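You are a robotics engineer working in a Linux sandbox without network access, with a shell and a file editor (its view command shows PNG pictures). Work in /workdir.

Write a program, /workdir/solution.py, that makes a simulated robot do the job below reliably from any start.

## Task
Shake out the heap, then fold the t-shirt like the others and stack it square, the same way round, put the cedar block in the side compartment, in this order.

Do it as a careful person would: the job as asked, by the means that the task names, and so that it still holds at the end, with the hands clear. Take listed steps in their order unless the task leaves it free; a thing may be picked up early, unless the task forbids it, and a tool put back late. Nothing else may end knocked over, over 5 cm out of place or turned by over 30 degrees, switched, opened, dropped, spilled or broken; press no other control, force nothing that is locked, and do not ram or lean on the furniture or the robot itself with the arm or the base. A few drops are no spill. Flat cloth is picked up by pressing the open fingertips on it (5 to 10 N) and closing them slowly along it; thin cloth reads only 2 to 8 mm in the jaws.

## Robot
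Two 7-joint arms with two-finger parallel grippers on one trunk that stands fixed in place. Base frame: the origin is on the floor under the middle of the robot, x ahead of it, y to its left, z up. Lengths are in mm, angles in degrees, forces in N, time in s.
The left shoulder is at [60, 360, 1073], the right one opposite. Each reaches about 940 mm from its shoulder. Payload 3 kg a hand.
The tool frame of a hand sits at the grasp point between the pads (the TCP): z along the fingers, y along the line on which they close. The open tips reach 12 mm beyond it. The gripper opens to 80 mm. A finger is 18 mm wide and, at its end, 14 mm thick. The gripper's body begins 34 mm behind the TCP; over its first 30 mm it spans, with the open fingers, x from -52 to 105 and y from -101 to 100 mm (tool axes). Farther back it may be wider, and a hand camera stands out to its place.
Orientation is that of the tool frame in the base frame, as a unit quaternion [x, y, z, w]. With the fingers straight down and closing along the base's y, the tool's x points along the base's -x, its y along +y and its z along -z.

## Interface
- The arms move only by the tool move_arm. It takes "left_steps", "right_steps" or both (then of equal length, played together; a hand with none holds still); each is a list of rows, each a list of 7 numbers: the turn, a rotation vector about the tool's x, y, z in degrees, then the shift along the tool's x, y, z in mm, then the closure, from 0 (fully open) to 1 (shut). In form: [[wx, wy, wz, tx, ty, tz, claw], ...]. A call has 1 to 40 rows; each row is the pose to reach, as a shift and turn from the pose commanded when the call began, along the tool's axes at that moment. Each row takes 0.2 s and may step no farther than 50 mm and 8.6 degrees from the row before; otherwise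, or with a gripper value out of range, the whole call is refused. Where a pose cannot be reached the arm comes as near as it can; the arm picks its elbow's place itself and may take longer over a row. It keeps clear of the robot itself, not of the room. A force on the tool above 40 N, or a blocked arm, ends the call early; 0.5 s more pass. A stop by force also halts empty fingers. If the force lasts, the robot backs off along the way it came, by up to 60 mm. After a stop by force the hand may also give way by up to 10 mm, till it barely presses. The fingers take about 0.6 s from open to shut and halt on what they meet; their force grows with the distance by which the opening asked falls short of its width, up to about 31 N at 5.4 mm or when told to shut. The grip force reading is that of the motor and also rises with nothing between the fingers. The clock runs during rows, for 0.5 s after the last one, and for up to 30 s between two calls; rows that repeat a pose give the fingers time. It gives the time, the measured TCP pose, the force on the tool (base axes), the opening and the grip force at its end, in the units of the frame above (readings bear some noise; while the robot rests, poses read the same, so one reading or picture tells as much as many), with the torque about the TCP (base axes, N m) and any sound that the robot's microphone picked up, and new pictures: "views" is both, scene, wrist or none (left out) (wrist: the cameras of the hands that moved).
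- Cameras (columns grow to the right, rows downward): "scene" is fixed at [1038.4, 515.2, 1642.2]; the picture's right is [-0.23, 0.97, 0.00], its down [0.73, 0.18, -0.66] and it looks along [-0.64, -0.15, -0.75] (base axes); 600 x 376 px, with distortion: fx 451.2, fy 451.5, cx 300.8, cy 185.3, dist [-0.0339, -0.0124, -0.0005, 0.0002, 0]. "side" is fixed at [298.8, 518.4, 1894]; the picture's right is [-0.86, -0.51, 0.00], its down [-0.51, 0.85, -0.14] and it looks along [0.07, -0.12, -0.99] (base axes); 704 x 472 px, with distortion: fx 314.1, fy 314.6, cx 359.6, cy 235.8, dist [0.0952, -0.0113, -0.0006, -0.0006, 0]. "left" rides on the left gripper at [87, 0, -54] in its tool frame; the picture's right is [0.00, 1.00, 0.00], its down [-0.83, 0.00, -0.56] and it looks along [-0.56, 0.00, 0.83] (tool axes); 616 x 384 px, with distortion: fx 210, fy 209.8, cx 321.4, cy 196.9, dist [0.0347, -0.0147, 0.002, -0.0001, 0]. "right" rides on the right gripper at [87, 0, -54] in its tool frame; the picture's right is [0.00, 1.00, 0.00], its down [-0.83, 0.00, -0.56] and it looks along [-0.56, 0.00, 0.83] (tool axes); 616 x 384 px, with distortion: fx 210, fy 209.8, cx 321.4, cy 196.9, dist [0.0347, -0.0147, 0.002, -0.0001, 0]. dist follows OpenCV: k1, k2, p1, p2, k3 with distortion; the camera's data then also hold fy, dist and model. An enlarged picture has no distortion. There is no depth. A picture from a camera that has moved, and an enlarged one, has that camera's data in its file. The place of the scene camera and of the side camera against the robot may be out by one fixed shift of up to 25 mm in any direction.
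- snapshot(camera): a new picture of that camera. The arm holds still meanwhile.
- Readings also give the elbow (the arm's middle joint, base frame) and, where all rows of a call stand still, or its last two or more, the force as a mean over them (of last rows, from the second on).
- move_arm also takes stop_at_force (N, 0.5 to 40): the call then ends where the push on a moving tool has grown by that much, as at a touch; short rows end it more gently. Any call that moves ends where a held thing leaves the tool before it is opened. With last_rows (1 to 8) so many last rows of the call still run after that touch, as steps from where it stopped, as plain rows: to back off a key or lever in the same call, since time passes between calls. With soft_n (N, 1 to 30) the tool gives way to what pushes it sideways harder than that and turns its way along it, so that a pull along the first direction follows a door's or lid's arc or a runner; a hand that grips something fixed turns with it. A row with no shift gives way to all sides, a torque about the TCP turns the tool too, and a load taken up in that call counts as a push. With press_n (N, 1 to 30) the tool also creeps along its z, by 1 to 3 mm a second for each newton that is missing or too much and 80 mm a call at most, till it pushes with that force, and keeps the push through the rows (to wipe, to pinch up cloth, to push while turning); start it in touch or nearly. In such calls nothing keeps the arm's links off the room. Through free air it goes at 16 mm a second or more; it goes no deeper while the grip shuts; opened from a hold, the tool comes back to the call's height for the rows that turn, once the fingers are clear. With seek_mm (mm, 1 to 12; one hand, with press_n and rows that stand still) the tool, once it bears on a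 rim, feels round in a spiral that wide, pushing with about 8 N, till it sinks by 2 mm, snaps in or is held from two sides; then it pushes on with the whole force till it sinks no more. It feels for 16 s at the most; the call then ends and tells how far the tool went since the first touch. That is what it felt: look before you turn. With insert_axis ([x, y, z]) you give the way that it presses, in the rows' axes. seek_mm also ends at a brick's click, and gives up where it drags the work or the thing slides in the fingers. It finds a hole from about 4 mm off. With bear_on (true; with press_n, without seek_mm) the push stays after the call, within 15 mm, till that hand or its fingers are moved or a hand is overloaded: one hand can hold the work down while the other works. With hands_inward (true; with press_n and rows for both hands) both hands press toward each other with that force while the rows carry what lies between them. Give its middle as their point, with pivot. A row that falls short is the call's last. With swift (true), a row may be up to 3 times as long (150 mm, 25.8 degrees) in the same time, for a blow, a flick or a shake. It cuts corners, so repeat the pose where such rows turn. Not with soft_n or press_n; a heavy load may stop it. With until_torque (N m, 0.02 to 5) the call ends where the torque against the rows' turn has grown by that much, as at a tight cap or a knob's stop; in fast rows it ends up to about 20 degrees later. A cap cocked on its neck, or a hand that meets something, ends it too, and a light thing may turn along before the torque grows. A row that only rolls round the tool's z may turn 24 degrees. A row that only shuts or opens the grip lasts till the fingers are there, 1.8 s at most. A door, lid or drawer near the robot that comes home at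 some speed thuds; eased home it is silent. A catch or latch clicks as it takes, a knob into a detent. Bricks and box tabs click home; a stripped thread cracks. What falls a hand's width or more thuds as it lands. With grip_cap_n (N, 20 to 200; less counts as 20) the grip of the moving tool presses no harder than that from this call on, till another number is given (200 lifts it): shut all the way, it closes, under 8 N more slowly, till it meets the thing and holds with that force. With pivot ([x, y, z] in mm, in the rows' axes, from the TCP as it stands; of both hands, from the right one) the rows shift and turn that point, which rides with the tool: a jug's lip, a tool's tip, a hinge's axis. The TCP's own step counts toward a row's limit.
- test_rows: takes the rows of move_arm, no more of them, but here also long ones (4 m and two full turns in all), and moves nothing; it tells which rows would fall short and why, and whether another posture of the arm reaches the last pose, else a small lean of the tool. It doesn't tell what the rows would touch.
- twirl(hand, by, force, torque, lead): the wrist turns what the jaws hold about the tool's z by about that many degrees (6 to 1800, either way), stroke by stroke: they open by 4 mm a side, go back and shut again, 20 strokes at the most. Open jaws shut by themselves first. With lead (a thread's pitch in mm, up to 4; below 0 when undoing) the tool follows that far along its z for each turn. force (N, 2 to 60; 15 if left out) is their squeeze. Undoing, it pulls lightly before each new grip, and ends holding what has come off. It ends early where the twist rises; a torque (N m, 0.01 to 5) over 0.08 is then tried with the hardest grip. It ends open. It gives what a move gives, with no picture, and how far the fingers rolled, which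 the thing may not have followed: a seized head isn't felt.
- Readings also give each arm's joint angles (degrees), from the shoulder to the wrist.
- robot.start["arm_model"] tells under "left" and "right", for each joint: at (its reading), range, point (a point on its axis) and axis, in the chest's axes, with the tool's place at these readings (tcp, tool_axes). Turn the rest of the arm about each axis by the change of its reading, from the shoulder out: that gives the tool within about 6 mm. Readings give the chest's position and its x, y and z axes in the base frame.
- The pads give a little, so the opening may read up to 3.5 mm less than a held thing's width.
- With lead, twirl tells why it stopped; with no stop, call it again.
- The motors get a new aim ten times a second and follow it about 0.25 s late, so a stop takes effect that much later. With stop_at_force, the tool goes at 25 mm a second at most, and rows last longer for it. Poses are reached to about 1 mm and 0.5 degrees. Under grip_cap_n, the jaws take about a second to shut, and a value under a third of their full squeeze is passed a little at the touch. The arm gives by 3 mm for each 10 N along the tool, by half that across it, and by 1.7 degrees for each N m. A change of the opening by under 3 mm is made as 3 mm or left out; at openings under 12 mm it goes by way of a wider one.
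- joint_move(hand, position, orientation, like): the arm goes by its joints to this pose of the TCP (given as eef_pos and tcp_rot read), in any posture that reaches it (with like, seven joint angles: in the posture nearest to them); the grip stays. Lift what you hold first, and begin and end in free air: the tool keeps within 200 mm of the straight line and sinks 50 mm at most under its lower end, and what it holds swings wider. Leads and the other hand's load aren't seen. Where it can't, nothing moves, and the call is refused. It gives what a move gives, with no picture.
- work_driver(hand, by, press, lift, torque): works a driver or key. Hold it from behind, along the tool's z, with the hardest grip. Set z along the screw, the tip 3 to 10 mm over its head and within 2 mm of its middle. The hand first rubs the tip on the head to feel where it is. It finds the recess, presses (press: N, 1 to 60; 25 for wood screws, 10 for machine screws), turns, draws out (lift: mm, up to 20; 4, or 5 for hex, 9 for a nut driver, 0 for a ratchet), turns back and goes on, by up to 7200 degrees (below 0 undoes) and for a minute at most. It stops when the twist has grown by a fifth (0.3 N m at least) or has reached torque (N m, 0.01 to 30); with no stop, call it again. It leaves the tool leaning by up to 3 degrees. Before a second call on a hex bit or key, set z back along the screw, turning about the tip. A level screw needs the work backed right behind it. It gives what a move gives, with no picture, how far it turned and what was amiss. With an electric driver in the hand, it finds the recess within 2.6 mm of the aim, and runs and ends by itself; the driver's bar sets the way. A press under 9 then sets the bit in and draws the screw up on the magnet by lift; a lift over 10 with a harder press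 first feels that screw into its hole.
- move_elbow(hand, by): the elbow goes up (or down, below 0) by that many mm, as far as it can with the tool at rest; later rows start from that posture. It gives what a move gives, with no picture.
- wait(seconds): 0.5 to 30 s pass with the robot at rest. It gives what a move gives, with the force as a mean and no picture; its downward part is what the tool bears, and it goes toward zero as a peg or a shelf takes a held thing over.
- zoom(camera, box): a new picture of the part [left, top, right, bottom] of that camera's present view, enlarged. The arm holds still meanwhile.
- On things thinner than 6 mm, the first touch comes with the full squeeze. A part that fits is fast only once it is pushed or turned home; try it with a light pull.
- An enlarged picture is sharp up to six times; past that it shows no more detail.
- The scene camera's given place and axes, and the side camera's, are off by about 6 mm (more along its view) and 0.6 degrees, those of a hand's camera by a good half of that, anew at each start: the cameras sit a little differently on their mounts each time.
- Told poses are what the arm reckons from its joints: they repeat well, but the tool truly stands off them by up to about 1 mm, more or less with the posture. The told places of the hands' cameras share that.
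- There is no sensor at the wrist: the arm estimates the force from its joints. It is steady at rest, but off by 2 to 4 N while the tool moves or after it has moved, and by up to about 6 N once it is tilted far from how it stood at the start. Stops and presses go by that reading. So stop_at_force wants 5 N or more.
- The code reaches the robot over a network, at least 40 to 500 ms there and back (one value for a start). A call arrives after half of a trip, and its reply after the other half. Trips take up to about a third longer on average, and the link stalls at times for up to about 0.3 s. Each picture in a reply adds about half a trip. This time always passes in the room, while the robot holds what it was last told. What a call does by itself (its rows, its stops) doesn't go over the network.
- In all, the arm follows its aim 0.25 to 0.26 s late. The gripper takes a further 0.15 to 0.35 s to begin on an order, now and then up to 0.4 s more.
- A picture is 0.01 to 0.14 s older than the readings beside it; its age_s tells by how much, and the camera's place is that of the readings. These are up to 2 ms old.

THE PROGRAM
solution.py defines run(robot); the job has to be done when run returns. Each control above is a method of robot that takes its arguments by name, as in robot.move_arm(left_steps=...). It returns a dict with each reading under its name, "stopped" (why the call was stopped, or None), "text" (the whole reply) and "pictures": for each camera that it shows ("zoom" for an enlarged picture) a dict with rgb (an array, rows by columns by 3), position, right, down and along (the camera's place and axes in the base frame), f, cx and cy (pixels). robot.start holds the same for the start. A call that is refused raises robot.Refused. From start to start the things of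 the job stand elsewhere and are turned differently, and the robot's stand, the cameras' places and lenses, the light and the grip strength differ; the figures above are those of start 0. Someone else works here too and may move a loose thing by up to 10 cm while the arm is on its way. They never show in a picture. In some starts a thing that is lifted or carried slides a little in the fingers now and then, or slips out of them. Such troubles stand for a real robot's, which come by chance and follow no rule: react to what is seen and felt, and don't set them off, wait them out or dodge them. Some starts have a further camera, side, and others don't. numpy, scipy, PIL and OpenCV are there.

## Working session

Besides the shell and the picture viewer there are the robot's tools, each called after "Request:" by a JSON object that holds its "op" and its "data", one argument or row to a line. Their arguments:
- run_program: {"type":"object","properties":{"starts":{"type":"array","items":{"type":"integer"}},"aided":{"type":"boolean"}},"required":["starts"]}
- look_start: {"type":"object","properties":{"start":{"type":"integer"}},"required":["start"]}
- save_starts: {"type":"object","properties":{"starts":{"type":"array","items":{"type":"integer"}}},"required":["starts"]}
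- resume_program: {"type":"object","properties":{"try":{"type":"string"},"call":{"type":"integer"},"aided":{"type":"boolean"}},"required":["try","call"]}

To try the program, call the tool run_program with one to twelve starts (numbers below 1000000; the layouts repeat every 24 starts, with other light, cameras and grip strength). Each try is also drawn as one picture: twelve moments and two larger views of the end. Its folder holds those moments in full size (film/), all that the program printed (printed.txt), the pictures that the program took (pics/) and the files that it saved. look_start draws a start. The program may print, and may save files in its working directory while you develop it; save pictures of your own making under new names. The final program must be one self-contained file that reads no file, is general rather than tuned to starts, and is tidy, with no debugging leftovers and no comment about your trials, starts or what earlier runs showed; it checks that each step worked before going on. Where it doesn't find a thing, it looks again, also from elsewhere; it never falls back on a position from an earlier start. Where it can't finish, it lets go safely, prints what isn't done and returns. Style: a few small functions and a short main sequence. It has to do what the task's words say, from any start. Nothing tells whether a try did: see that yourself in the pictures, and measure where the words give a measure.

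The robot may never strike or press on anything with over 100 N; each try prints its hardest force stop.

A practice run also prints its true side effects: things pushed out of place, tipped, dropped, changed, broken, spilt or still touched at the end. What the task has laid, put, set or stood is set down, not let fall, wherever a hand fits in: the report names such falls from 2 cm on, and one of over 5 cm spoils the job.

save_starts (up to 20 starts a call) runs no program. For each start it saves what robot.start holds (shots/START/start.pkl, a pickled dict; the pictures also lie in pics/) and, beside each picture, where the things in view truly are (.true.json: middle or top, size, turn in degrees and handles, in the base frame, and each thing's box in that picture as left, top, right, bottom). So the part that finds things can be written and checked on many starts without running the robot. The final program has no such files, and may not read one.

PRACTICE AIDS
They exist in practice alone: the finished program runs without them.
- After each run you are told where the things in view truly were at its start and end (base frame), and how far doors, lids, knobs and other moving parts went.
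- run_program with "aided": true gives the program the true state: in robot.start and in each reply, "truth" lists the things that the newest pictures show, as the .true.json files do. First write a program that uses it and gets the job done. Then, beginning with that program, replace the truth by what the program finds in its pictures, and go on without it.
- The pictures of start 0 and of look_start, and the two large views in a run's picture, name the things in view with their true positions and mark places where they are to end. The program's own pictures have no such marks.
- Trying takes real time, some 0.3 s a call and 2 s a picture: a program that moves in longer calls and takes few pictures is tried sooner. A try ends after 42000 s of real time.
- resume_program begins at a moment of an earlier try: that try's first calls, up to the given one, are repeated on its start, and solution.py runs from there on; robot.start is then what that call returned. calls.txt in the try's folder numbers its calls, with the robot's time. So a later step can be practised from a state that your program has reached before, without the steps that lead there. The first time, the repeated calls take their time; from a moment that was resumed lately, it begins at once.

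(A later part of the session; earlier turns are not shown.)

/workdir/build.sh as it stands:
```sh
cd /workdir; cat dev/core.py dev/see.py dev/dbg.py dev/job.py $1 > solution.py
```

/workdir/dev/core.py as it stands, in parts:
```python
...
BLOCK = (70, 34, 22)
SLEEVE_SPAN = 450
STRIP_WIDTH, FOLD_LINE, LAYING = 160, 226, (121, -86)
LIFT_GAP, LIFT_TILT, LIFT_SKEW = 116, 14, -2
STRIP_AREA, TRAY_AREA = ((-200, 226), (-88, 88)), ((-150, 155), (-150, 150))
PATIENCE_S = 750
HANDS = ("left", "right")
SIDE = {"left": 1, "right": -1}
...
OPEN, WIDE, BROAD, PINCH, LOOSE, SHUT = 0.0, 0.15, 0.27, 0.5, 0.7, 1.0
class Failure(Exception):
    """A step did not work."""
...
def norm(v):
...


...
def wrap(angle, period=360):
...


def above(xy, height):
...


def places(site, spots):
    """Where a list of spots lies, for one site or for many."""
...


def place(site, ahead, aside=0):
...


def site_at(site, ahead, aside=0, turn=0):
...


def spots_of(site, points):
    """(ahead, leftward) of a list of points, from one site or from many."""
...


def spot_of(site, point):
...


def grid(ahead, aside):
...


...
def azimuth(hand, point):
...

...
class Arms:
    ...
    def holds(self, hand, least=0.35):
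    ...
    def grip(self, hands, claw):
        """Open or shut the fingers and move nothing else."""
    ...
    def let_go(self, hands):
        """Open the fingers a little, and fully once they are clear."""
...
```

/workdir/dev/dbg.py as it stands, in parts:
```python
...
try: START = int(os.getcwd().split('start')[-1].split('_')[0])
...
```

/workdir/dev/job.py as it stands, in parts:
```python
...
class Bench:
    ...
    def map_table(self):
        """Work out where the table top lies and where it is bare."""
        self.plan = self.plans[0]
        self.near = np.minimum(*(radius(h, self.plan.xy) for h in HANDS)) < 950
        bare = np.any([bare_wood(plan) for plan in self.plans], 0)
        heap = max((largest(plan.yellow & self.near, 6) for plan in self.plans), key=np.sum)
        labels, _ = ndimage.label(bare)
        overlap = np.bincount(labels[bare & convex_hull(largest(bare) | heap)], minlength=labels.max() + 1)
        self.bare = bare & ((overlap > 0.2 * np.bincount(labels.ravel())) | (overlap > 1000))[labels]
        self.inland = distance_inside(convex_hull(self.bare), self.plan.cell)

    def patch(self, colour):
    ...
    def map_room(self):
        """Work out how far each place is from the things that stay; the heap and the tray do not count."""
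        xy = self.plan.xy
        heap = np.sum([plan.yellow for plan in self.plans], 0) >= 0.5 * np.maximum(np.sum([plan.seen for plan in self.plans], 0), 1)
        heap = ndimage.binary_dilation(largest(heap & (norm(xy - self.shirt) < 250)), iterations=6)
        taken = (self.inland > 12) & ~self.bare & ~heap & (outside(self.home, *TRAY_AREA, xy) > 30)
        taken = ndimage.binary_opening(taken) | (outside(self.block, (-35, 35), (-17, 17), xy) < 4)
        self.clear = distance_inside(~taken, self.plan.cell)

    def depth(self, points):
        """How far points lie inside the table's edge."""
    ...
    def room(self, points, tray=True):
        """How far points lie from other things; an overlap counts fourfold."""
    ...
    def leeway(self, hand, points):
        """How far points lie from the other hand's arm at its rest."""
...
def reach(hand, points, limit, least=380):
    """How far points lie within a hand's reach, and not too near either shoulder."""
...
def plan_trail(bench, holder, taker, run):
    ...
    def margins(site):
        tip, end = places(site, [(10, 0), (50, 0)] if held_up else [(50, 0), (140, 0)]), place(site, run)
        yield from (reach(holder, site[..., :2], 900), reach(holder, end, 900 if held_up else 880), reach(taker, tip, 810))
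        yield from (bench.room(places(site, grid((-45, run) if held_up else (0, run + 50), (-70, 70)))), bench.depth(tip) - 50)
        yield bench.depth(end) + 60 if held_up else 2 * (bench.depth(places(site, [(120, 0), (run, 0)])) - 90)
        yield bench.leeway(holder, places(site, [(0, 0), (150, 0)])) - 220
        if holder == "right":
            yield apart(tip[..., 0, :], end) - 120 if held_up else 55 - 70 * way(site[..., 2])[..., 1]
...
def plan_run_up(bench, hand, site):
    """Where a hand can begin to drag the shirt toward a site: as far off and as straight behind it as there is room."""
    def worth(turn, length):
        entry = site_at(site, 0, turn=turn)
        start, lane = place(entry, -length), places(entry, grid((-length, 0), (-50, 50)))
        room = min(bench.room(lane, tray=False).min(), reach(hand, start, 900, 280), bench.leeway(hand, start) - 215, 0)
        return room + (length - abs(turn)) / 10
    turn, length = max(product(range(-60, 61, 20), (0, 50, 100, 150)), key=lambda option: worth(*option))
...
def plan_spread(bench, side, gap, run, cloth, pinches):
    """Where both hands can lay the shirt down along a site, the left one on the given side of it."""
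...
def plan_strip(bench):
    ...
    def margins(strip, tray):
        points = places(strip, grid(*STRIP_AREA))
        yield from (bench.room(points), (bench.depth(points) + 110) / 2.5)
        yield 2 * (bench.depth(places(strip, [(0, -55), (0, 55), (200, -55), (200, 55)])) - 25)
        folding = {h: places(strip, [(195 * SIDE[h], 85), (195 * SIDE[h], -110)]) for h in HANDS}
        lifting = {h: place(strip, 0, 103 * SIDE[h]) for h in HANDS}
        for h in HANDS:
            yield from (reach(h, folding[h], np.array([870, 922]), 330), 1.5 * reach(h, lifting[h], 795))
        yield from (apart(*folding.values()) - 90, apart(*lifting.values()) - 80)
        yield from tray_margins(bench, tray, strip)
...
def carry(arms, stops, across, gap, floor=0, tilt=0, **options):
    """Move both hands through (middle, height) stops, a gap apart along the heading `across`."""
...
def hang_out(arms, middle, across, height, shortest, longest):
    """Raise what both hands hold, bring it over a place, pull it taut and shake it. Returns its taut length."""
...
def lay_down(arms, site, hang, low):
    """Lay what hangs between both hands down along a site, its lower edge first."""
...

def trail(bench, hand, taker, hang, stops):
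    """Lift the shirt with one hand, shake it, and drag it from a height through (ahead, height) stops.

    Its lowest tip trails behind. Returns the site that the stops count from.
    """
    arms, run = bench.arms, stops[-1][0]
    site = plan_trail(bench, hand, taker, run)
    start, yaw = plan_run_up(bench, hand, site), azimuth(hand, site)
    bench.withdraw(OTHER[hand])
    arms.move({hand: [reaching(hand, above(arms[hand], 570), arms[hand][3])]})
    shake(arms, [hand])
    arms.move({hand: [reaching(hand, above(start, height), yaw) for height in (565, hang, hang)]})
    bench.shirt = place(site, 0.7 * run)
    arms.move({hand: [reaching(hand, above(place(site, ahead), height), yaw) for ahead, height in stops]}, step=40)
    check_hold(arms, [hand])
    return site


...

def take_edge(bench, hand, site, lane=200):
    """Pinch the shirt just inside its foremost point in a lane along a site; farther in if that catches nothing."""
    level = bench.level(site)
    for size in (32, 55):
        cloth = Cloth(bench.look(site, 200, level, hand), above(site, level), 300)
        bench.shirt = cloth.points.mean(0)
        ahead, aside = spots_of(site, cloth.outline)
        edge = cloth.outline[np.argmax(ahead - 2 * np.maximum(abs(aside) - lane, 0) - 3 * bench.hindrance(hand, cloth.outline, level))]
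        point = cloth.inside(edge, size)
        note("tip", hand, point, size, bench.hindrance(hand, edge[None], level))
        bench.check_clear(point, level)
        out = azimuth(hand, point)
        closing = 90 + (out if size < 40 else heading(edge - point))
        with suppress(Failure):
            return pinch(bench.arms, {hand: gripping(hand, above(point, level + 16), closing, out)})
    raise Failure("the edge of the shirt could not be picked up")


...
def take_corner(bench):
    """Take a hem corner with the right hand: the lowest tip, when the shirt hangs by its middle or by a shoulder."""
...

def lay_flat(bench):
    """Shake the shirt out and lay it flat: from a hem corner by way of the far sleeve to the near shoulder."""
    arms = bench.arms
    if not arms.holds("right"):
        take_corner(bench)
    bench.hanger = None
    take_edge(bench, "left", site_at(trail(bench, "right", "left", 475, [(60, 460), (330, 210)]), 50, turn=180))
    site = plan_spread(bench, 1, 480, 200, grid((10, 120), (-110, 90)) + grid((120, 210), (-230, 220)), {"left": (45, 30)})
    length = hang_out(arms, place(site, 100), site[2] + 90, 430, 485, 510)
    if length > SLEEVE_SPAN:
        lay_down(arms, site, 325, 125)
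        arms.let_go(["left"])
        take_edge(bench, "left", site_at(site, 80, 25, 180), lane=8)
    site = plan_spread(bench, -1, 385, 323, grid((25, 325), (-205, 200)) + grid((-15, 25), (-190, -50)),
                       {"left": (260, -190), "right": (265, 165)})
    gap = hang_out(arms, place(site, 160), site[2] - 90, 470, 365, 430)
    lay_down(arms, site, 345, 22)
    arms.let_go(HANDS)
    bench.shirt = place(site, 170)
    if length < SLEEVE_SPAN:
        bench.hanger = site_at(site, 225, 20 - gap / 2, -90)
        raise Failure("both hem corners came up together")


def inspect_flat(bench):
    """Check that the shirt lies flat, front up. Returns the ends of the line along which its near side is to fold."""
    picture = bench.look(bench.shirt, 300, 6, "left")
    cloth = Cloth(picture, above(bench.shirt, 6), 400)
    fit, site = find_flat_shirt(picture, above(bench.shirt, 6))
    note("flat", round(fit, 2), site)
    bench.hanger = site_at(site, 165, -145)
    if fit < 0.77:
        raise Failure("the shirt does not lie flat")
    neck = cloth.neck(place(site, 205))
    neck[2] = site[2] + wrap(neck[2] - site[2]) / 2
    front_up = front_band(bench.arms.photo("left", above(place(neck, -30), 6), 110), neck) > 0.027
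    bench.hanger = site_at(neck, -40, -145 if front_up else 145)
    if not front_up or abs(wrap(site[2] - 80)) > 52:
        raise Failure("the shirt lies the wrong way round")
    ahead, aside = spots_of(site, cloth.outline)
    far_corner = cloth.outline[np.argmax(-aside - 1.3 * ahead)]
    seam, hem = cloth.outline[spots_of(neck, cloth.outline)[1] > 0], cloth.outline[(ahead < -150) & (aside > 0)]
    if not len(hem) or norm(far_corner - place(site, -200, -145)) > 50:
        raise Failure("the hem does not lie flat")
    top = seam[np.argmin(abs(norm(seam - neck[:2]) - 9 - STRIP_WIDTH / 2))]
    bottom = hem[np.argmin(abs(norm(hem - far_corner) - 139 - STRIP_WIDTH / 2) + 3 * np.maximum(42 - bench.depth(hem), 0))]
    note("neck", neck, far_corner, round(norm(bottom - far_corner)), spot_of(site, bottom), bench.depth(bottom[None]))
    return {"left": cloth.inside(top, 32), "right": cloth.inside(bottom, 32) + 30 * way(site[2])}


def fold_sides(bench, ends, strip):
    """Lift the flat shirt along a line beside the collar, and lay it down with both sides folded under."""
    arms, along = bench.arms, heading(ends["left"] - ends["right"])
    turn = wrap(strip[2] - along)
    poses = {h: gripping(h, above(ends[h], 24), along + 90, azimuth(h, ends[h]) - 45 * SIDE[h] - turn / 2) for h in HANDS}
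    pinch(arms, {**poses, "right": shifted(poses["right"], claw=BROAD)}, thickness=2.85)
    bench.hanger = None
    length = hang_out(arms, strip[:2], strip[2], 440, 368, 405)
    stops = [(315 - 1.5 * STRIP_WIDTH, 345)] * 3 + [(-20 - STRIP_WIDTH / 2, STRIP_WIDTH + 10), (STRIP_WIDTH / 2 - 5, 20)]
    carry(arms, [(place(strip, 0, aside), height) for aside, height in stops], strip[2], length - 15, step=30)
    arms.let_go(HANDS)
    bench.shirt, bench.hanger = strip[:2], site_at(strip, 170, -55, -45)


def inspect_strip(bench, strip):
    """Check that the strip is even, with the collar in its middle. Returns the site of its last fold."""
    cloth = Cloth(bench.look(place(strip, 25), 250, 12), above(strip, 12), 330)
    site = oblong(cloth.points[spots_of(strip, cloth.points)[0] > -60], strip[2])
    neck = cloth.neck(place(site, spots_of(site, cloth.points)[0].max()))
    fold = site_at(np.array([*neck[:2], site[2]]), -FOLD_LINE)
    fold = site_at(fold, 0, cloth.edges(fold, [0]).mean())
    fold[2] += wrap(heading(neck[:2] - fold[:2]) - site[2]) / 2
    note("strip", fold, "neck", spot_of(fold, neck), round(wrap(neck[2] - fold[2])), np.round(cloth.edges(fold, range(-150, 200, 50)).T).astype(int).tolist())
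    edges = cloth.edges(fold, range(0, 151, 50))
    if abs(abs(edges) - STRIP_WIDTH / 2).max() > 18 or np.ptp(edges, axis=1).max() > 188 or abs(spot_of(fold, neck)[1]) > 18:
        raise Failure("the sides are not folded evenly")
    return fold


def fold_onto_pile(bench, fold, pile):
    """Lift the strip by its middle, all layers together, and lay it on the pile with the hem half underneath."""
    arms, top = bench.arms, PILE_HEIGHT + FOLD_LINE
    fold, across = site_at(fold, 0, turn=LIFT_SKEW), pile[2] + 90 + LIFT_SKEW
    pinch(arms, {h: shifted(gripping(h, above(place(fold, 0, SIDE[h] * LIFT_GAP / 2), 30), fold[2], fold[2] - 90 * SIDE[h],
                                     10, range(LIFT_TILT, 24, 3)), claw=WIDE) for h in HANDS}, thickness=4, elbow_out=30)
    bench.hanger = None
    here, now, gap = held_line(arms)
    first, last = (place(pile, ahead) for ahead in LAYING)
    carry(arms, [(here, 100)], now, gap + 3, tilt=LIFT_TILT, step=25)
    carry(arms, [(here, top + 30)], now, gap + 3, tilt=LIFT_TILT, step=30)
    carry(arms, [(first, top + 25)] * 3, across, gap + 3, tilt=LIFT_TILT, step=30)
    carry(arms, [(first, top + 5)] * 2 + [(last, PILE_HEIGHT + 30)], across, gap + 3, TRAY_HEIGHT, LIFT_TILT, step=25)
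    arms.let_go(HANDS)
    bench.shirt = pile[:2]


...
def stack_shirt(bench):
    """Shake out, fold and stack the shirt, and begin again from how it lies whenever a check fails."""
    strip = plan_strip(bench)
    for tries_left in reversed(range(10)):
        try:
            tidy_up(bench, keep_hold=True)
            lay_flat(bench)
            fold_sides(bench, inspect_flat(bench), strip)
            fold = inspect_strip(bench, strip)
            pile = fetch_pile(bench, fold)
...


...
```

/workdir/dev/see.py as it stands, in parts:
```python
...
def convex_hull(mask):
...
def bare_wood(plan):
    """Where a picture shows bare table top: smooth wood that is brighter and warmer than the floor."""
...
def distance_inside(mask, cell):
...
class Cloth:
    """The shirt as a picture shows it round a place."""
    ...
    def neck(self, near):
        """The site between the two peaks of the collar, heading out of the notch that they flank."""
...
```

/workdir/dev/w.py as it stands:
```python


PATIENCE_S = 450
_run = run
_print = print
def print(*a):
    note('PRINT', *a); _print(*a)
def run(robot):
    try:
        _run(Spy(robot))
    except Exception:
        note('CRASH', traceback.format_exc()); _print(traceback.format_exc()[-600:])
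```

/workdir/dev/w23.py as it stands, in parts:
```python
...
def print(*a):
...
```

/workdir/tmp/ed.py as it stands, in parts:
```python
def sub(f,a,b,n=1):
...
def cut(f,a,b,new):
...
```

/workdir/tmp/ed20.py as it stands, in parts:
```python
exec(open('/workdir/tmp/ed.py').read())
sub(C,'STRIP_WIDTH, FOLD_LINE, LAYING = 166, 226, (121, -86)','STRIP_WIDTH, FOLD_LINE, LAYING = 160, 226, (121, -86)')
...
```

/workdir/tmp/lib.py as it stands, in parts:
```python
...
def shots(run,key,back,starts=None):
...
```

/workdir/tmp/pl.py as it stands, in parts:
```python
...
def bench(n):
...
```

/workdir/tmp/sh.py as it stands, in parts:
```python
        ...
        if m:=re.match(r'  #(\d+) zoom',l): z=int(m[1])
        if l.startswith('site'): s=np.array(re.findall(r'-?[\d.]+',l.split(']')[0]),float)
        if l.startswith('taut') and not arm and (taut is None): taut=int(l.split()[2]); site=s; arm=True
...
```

View /workdir/tmp/a.png

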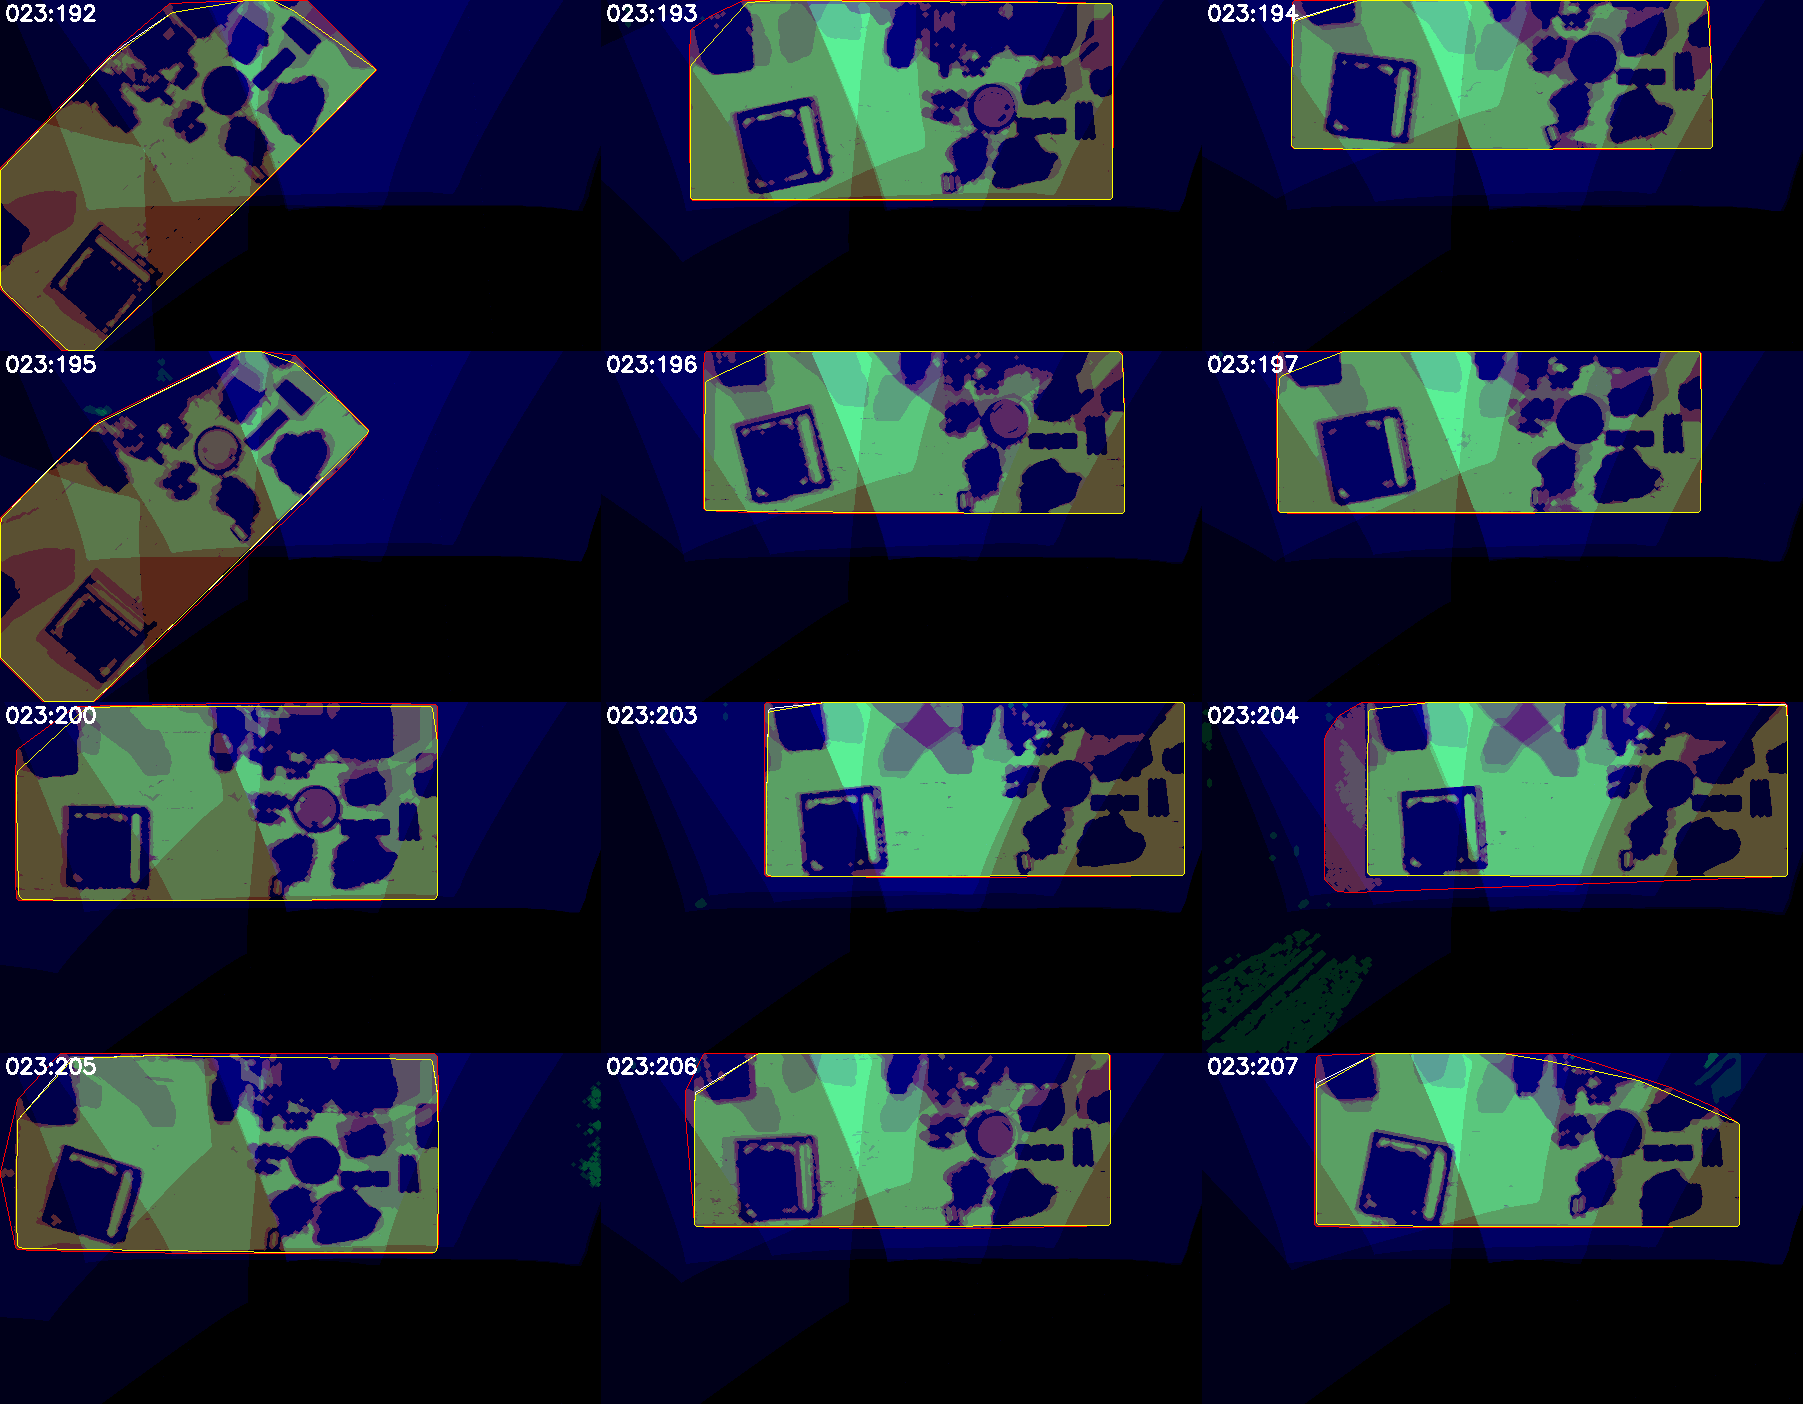

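```bash
cd /workdir && cat > tmp/hc.py <<'EOF'
from lib import *
for run in sys.argv[1:]:
  for name,pic,t,l in shots(run,'flat',1):
    v=[float(x) for x in re.findall(r'-?[\d.]+',l)]; fit,site=v[0],np.array(v[1:4])
    if fit<0.75: continue
    cloth=Cloth(pic,above(site,6),400)
    try: neck=cloth.neck(place(site,205))
    except Failure: print(run,name,fit,'no neck'); continue
    neck[2]=site[2]+wrap(neck[2]-site[2])/2
    ahead,aside=spots_of(site,cloth.outline); c=np.argmax(-aside-1.3*ahead); a,b=spots_of(neck,cloth.outline)
    seam=b>0; top=np.argmin(abs(norm(cloth.outline-neck[:2])-89)+999*~seam)
    hem=(ahead<-150)&(aside>0)
    d=f'runs/{run}_start{name.split("/")[0]}/log.txt'; L=open(d).read(); L=L[L.index(l):].split('\n'); res=next((x[:38] for x in L if x.startswith(('AGAIN','STACK','HALT','stack','END'))),'')
    print(f'{run}:{name:8} {fit:.2f} corner {ahead[c]:5.0f} {aside[c]:5.0f} from neck {a[c]:5.0f} {b[c]:5.0f} top {a[top]:4.0f} {b[top]:4.0f} hemN {hem.sum():3d} H1 {spot_of(site,np.array(t["own_corners"][1]))} {res}')
EOF
cd tmp && python3 hc.py 016 018 019 023 | tail -80
```

```text
016:120/64   0.87 corner  -200  -146 from neck  -417  -138 top  -25   86 hemN 101 H1 [-187.6  126.1] 
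016:122/62   0.88 corner  -201  -122 from neck  -416  -121 top  -15   88 hemN 134 H1 [-201.6 -123.5] 
016:124/62   0.86 corner  -194  -144 from neck  -425  -130 top  -23   86 hemN 136 H1 [-196.1 -145. ] stack [-114.  115.  -95.  108.] 229 20
016:126/62   0.87 corner  -201  -133 from neck  -416  -123 top  -21   87 hemN 134 H1 [-194.9 -133.2] stack [-111.  118. -103.  111.] 228 21
016:128/62   0.88 corner  -196  -144 from neck  -415  -138 top  -21   86 hemN 121 H1 [-193.5 -149.8] 
016:130/62   0.92 corner  -197  -141 from neck  -410  -127 top  -12   88 hemN 123 H1 [-194.9 -143.5] stack [-115.  114. -104.  109.] 220 21
016:131/62   0.88 corner  -190  -145 from neck  -403  -147 top  -15   87 hemN 137 H1 [-189.4 -149.1] stack [-111.  128. -100.  104.] 238 20
016:134/62   0.84 corner  -199  -153 from neck  -420  -129 top  -10   89 hemN 131 H1 [-195.1 -143.2] 
016:139/62   0.89 corner  -198  -142 from neck  -420  -129 top  -23   86 hemN 132 H1 [-203.  -145.4] stack [-106.  126. -121.  115.] 227 23
018:145/68   0.89 corner  -189  -141 from neck  -419  -112 top  -24   86 hemN 137 H1 [-184.1 -146.3] stack [-112.   -95.3] [120.7 101.3] [2
018:146/68   0.89 corner  -195  -139 from neck  -414  -148 top  -15   88 hemN 124 H1 [-196.  -142.4] stack [-104.  -102.2] [120.7  94.9] [2
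018:147/67   0.90 corner  -193  -146 from neck  -416  -128 top  -20   87 hemN 122 H1 [-187.8 -146.1] AGAIN the sides are not folded evenly 
018:148/68   0.83 corner  -190  -127 from neck  -411  -147 top  -14   89 hemN 116 H1 [-188.5 -122.5] stack [-116.6 -111.7] [103.3 124.2] [2
018:153/64   0.86 corner  -197  -137 from neck  -425  -139 top  -26   86 hemN 140 H1 [-197.2 -133.7] stack [-126.1 -112.9] [134.8  92.5] [2
018:155/65   0.86 corner  -177  -152 from neck  -400  -153 top  -17   87 hemN 133 H1 [-182.2 -147. ] stack [-122.5 -103.9] [121.4  98.9] [2
018:157/64   0.78 corner  -200  -110 from neck  -424  -102 top  -36   81 hemN 132 H1 [-197.7 -103.7] AGAIN the sides are not folded evenly 
018:159/64   0.89 corner  -193  -143 from neck  -409  -138 top  -15   87 hemN 136 H1 [-193.  -149.2] stack [-110.7  -94.9] [117.3 112.3] [2
018 159/230 0.81 no neck
018:167/64   0.88 corner  -199  -122 from neck  -422  -130 top  -16   88 hemN 118 H1 [-203.4 -116.6] stack [-128.8 -141. ] [113.4  98.3] [2
018:167/172  0.81 corner  -198  -129 from neck  -428  -143 top  -25   85 hemN 136 H1 [-200.9 -126.5] stack [-119.8 -103.2] [108.6  99. ] [2
019:169/64   0.86 corner  -199  -137 from neck  -424  -121 top  -27   85 hemN 110 H1 [-195.  -131.7] stack [-114.2  -90.9] [116.5 101.4] [2
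019:169/251  0.83 corner  -202  -137 from neck  -426  -118 top  -20   87 hemN 113 H1 [-198.2 -132. ] stack [-114.3 -106.4] [115.6 101.3] [2
019:170/64   0.88 corner  -186  -131 from neck  -404  -128 top  -24   85 hemN 131 H1 [-191.8 -136.2] AGAIN the sides are not folded evenly 
019:171/93   0.80 corner  -188  -138 from neck  -387  -116 top  -28   85 hemN  96 H1 [-187.5 -140.9] stack [-124.1 -132.7] [109.   63.6] [2
019:171/214  0.83 corner  -163  -107 from neck  -377  -118 top  -26   86 hemN  85 H1 [-127.5 -124.8] AGAIN the hem does not lie flat ['  Fi
019:171/267  0.88 corner  -187  -135 from neck  -398  -119 top  -17   88 hemN  85 H1 [-188.  -135.2] AGAIN stopped in row 1 (right hand): t
019:172/64   0.88 corner  -198  -140 from neck  -420  -129 top  -25   84 hemN 128 H1 [-197.1 -145. ] stack [-115.1 -101.4] [130.9 100.3] [2
019:172/175  0.91 corner  -200  -137 from neck  -419  -117 top  -24   85 hemN 130 H1 [-199.2 -137.6] AGAIN the fingers caught no cloth ['  
019:173/104  0.89 corner  -197  -147 from neck  -418  -134 top  -20   86 hemN 132 H1 [-208.   154.9] AGAIN the shirt lies the wrong way rou
019 173/260 0.82 no neck
019:176/64   0.85 corner  -201  -142 from neck  -421  -134 top  -11   88 hemN 142 H1 [-201.5 -138.7] AGAIN a finger came down on something 
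019:176/272  0.87 corner  -196  -145 from neck  -418  -129 top  -21   87 hemN 135 H1 [-203.   142.9] AGAIN the shirt lies the wrong way rou
019:177/80   0.83 corner  -199  -145 from neck  -418  -145 top  -10   88 hemN 131 H1 [-197.3 -151.8] stack [-133.1 -113.7] [108.4 100.5] [2
019:178/107  0.85 corner  -202  -143 from neck  -382  -145 top   -3   89 hemN 109 H1 [-164.9  141.6] AGAIN the shirt lies the wrong way rou
019:179/64   0.84 corner  -190  -144 from neck  -417  -163 top  -25   85 hemN 144 H1 [-184.9 -145.3] stack [-117.3 -116.3] [122.7 101.1] [2
019:179/220  0.82 corner  -188  -142 from neck  -419  -153 top  -28   85 hemN 139 H1 [-185.1 -128.2] stack [-120.1  -94.7] [112.7 109.8] [2
019:181/90   0.90 corner  -201  -140 from neck  -414  -133 top  -16   88 hemN 117 H1 [-200.8 -145.6] AGAIN an arm could not get where it wa
019:183/116  0.83 corner  -177  -143 from neck  -402  -145 top  -19   87 hemN 129 H1 [-176.1 -153. ] stack [-114.4  -96.1] [120.2 100.3] [2
023:193/64   0.79 corner  -112  -153 from neck  -339  -170 top  -30   84 hemN 132 H1 [ -52.7 -106. ] AGAIN the hem does not lie flat ['  Fi
023:193/115  0.88 corner  -206  -138 from neck  -414  -118 top   -9   89 hemN 102 H1 [-201.2 -128.4] stack [-124.3  -87.8] [116.7 106.3] [2
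023:194/64   0.89 corner  -199  -131 from neck  -418  -134 top  -17   87 hemN 108 H1 [-200.9 -129.9] stack [-123.2 -103.9] [114.3  90.9] [2
023:194/174  0.90 corner  -201  -143 from neck  -413  -125 top  -13   88 hemN 122 H1 [-205.1 -138.4] HALT
023:195/65   0.88 corner  -204  -135 from neck  -420  -132 top  -22   87 hemN  96 H1 [-203.4 -137.7] AGAIN the fingers caught no cloth ['  
023:195/176  0.88 corner  -189  -139 from neck  -411  -134 top  -30   85 hemN 122 H1 [-188.7 -124.2] HALT
023:196/64   0.84 corner  -188  -138 from neck  -408  -147 top  -20   86 hemN 132 H1 [-184.4 -135.7] stack [-115.8  -81. ] [118.  105.9] [2
023:196/176  0.80 corner  -205  -157 from neck  -417  -152 top  -20   88 hemN  62 H1 [-143.9   61.2] AGAIN the shirt lies the wrong way rou
023:197/64   0.86 corner  -199  -144 from neck  -419  -135 top  -13   87 hemN 135 H1 [-201.7 -138.2] stack [-124.7  -97.9] [114.2 100.1] [2
023:197/179  0.91 corner  -204  -143 from neck  -429  -134 top  -23   87 hemN 125 H1 [-202.1 -129. ] HALT
023:200/64   0.86 corner  -199  -125 from neck  -415  -126 top  -17   87 hemN 131 H1 [-204.8 -121.2] stack [-116.7  -89.1] [113.1 113.6] [2
023:200/172  0.79 corner  -150  -125 from neck  -336   -95 top  -20   87 hemN 126 H1 [-166.2  -90.4] AGAIN the hem does not lie flat ['  Fi
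023 203/64 0.79 no neck
023 203/170 0.81 no neck
023:204/120  0.85 corner  -132  -147 from neck  -337  -137 top   -5   89 hemN 121 H1 [-153.4 -105.6] AGAIN the shirt lies the wrong way rou
023:205/64   0.89 corner  -202  -133 from neck  -417  -126 top  -14   87 hemN 120 H1 [-205.3 -136.7] stack [-117.6  -73.5] [112.5  97.2] [2
023:205/174  0.77 corner  -175   -92 from neck  -383   -99 top  -11   88 hemN 133 H1 [-172.6  -60.7] AGAIN the shirt does not lie flat ['  
023:206/64   0.90 corner  -193  -140 from neck  -416  -131 top  -16   88 hemN 138 H1 [-190.3 -153.6] AGAIN the shirt slipped from the finge
023:207/64   0.85 corner  -146  -151 from neck  -362  -147 top  -20   86 hemN 135 H1 [-102.7 -122.7] AGAIN the hem does not lie flat ['  Fi
023:207/118  0.84 corner  -189  -129 from neck  -403  -153 top  -28   84 hemN 134 H1 [-183.5 -120.9] stack [-118.5  -82.7] [118.1 111.5] [2
```

```bash
cd /workdir && cat tmp/ed.py && cat > tmp/ed24.py <<'EOF'
exec(open('/workdir/tmp/ed.py').read())
sub(C,'SLEEVE_SPAN = 450\n','SLEEVE_SPAN, DIAGONAL = 450, 488\n')
sub(C,'160, 226, (121, -86)','160, 214, (116, -79)')
sub(C,'((-200, 226), (-88, 88))','((-190, 214), (-88, 88))')
# table outline by majority
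sub(J,'''        bare = np.any([bare_wood(plan) for plan in self.plans], 0)
''','''        self.views = np.sum([plan.seen for plan in self.plans], 0)
        votes = np.sum([bare_wood(plan) for plan in self.plans], 0)
        bare = votes > 0
''')
sub(J,'''        self.inland = distance_inside(convex_hull(self.bare), self.plan.cell)
''','''        agreed = ndimage.binary_opening(self.bare & (votes > self.views / 2), iterations=2)
        self.inland = distance_inside(convex_hull(agreed), self.plan.cell) + 4
''')
sub(J,'''>= 0.5 * np.maximum(np.sum([plan.seen for plan in self.plans], 0), 1)''','''>= np.maximum(self.views, 1) / 2''')
# lanes
sub(J,'''        yield from (reach(holder, site[..., :2], 900), reach(holder, end, 900 if held_up else 880), reach(taker, tip, 810))
''','''        yield from (reach(holder, site[..., :2], 900), reach(holder, end, 900 if held_up else 910), reach(taker, tip, 810))
''')
sub(J,'''        room = min(bench.room(lane, tray=False).min(), reach(hand, start, 900, 280), bench.leeway(hand, start) - 215, 0)
''','''        room = min(bench.room(lane, tray=False).min(), bench.depth(start[None])[0] - 20,
                   reach(hand, start, 900, 280), bench.leeway(hand, start) - 215, 0)
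''')
sub(J,'''        yield 2 * (bench.depth(places(strip, [(0, -55), (0, 55), (200, -55), (200, 55)])) - 25)
        folding = {h: places(strip, [(195 * SIDE[h], 85), (195 * SIDE[h], -110)]) for h in HANDS}
''','''        yield 2 * (bench.depth(places(strip, [(-20, -70), (-20, 70), (200, -55), (200, 55)])) - 25)
        folding = {h: places(strip, [(16 + 195 * SIDE[h], aside) for aside in (85, -110)]) for h in HANDS}
''')
sub(J,'''    length = hang_out(arms, strip[:2], strip[2], 440, 368, 405)''','''    length = hang_out(arms, place(strip, 16), strip[2], 440, 368, 405)''')
sub(J,'''carry(arms, [(place(strip, 0, aside), height) for aside''','''carry(arms, [(place(strip, 16, aside), height) for aside''')
sub(J,'''strip[:2], site_at(strip, 170, -55, -45)''','''strip[:2], site_at(strip, 186, -55, -45)''')
sub(J,'''spots_of(strip, cloth.points)[0] > -60]''','''spots_of(strip, cloth.points)[0] > -45]''')
sub(J,'''first, last = (place(pile, ahead) for ahead in LAYING)''','''first, last = (place(pile, ahead, -4) for ahead in LAYING)''')
# trail with a spin
sub(J,'''def trail(bench, hand, taker, hang, stops):
    """Lift the shirt with one hand, shake it, and drag it from a height through (ahead, height) stops.
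''','''def trail(bench, hand, taker, hang, stops, spin=0):
    """Lift the shirt with one hand, turn and shake it, and drag it from a height through (ahead, height) stops.
''')
sub(J,'''plan_run_up(bench, hand, site), azimuth(hand, site)''','''plan_run_up(bench, hand, site), azimuth(hand, site) + spin''')
sub(J,'''above(arms[hand], 570), arms[hand][3])]})''','''above(arms[hand], 570), arms[hand][3] + spin)]})''')
# the shoulder beside the collar
sub(J,'''def take_edge(bench, hand, site, lane=200):
    """Pinch the shirt just inside its foremost point in a lane along a site; farther in if that catches nothing."""
''','''def take_edge(bench, hand, site, lane=200, from_neck=0):
    """Pinch the shirt just inside its foremost point in a lane along a site; farther in if that catches nothing.

    With `from_neck`, the lane runs that far to the left of the neck, if the collar shows.
    """
''')
sub(J,'''        ahead, aside = spots_of(site, cloth.outline)
        edge = cloth''','''        ahead, aside = spots_of(site, cloth.outline)
        if from_neck:
            with suppress(Failure):
                aside -= spot_of(site, cloth.neck(place(site, -15, -from_neck)))[1] + from_neck
        edge = cloth''')
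cut(J,'def lay_flat(bench):','def inspect_flat(bench):','''def stretch_diagonal(bench, site):
    """With a hem corner in the right hand, take the far sleeve with the left one and pull the shirt taut over a site.

    If it comes out a little short, the sleeve lay tucked under: then it is trailed again, turned about.
    Otherwise the right hand had no corner, and the left one keeps the shirt for the next try.
    """
    arms, middle, across = bench.arms, place(site, 100), site[2] + 90
    for spin in (0, 150):
        take_edge(bench, "left", site_at(trail(bench, "right", "left", 475, [(60, 460), (330, 210)], spin), 50, turn=180))
        length = hang_out(arms, middle, across, 430, SLEEVE_SPAN, 510)
        if length > DIAGONAL:
            return
        carry(arms, [(middle, 520)], across, 300)
        if spin or length < SLEEVE_SPAN:
            break
        arms.grip(["left"], OPEN)
    arms.grip(["right"], OPEN)
    raise Failure("the hands did not get opposite corners")


def lay_flat(bench):
    """Shake the shirt out and lay it flat: from a hem corner by way of the far sleeve to the near shoulder."""
    arms = bench.arms
    if not arms.holds("right"):
        take_corner(bench)
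    bench.hanger = None
    site = plan_spread(bench, 1, 480, 200, grid((10, 120), (-110, 90)) + grid((120, 210), (-230, 220)), {"left": (40, 20)})
    stretch_diagonal(bench, site)
    lay_down(arms, site, 325, 125)
    arms.let_go(["left"])
    take_edge(bench, "left", site_at(site, 80, 20, 180), lane=8, from_neck=100)
    site = plan_spread(bench, -1, 385, 323, grid((25, 325), (-205, 200)) + grid((-15, 25), (-190, -50)),
                       {"left": (260, -190), "right": (265, 165)})
    hang_out(arms, place(site, 160), site[2] - 90, 470, 365, 430)
    lay_down(arms, site, 345, 22)
    arms.let_go(HANDS)
    bench.shirt = place(site, 170)


''')
sub(J,'reversed(range(10))','reversed(range(14))')
EOF
python3 tmp/ed24.py && sh build.sh dev/w.py && diff dev/job_023.py dev/job.py | grep -c '^[<>]' && sed -n '/^def stretch_diagonal/,/^def inspect_flat/p' dev/job.py | tail -8; rm -f tmp/b_*.pkl; time python3 tmp/pm.py 023:192 023:195 023:204 023:207 023:193 023:194 2>&1 | tail -50
```

```text
def sub(f,a,b,n=1):
    s=open(f).read(); assert s.count(a)==n,(f,a,s.count(a)); open(f,'w').write(s.replace(a,b))
def cut(f,a,b,new):
    s=open(f).read(); i=s.index(a); j=s.index(b,i); open(f,'w').write(s[:i]+new+s[j:])
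C,S,J='/workdir/dev/core.py','/workdir/dev/see.py','/workdir/dev/job.py'
85
                       {"left": (260, -190), "right": (265, 165)})
    hang_out(arms, place(site, 160), site[2] - 90, 470, 365, 430)
    lay_down(arms, site, 345, 22)
    arms.let_go(HANDS)
    bench.shirt = place(site, 170)


def inspect_flat(bench):
023:192
    site [627.4 205.8 -44.2] [208   0  -6   4  40   3 283]
    run-up 0 0 0
    site [632.  200.1 -44.3] [ 99  29  -6  10  40   1 374 104]
    run-up 0 0 0
    site [724.8 155.  -64.9] [ 59  67  80  65  56  68 476 195]
    run-up 0 100 10
023:195
    site [597.5 239.3 -45.6] [171  44   2   8  47  14 311]
    run-up 0 0 0
    site [597.7 239.3 -45.7] [ 95  53   2   8  46  13 331 105]
    run-up 0 0 0
    site [748.  154.7 -66.4] [ 41  53  59  36  76  87 498 196]
    run-up 20 150 13
023:204
    site [643.   98.9 -91.9] [259  73  99  68  92  91 127]
    run-up 0 150 15
    site [586.5  43.4 -36.9] [237  81  96  74  80 193 107  97]
    run-up -20 100 8
    site [659.4  46.6 -85.5] [176 250 106  85 114 249 109 214]
    run-up 40 150 11
023:207
    site [575.9 -46.6  33. ] [243  72  66  67  68 173 125]
    run-up 40 100 6
    site [563.8 218.1 -52. ] [133 130  51  42  45  95  53 110]
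    run-up 0 50 5
    site [619.7 197.5 -56.4] [110 106 188  62  75 362  92 192]
    run-up 0 100 9
023:193
    site [515.8  18.8  47.2] [189 211  78  73 104 223 187]
    run-up -20 100 8
    site [ 552.4 -288.6  -96.6] [118 150 101  46  90  51 579 125]
    run-up 0 0 0
    site [ 687.1  206.8 -149.3] [ 55 146 172  59 198  66 191  81]
    run-up 0 50 5
023:194
    site [696.5 -39.   87.7] [149 257  20  25  53  31 140]
    run-up 0 0 0
    site [ 766.7 -287.4  -98.3] [190 199 110  38  96  49 652 124]
    run-up 0 0 0
    site [675.6 251.  -66.8] [ 33  94 156  34  34 269 123 200]
    run-up 0 50 5
real	0m49.734s
user	0m49.729s
sys	0m0.313s
```

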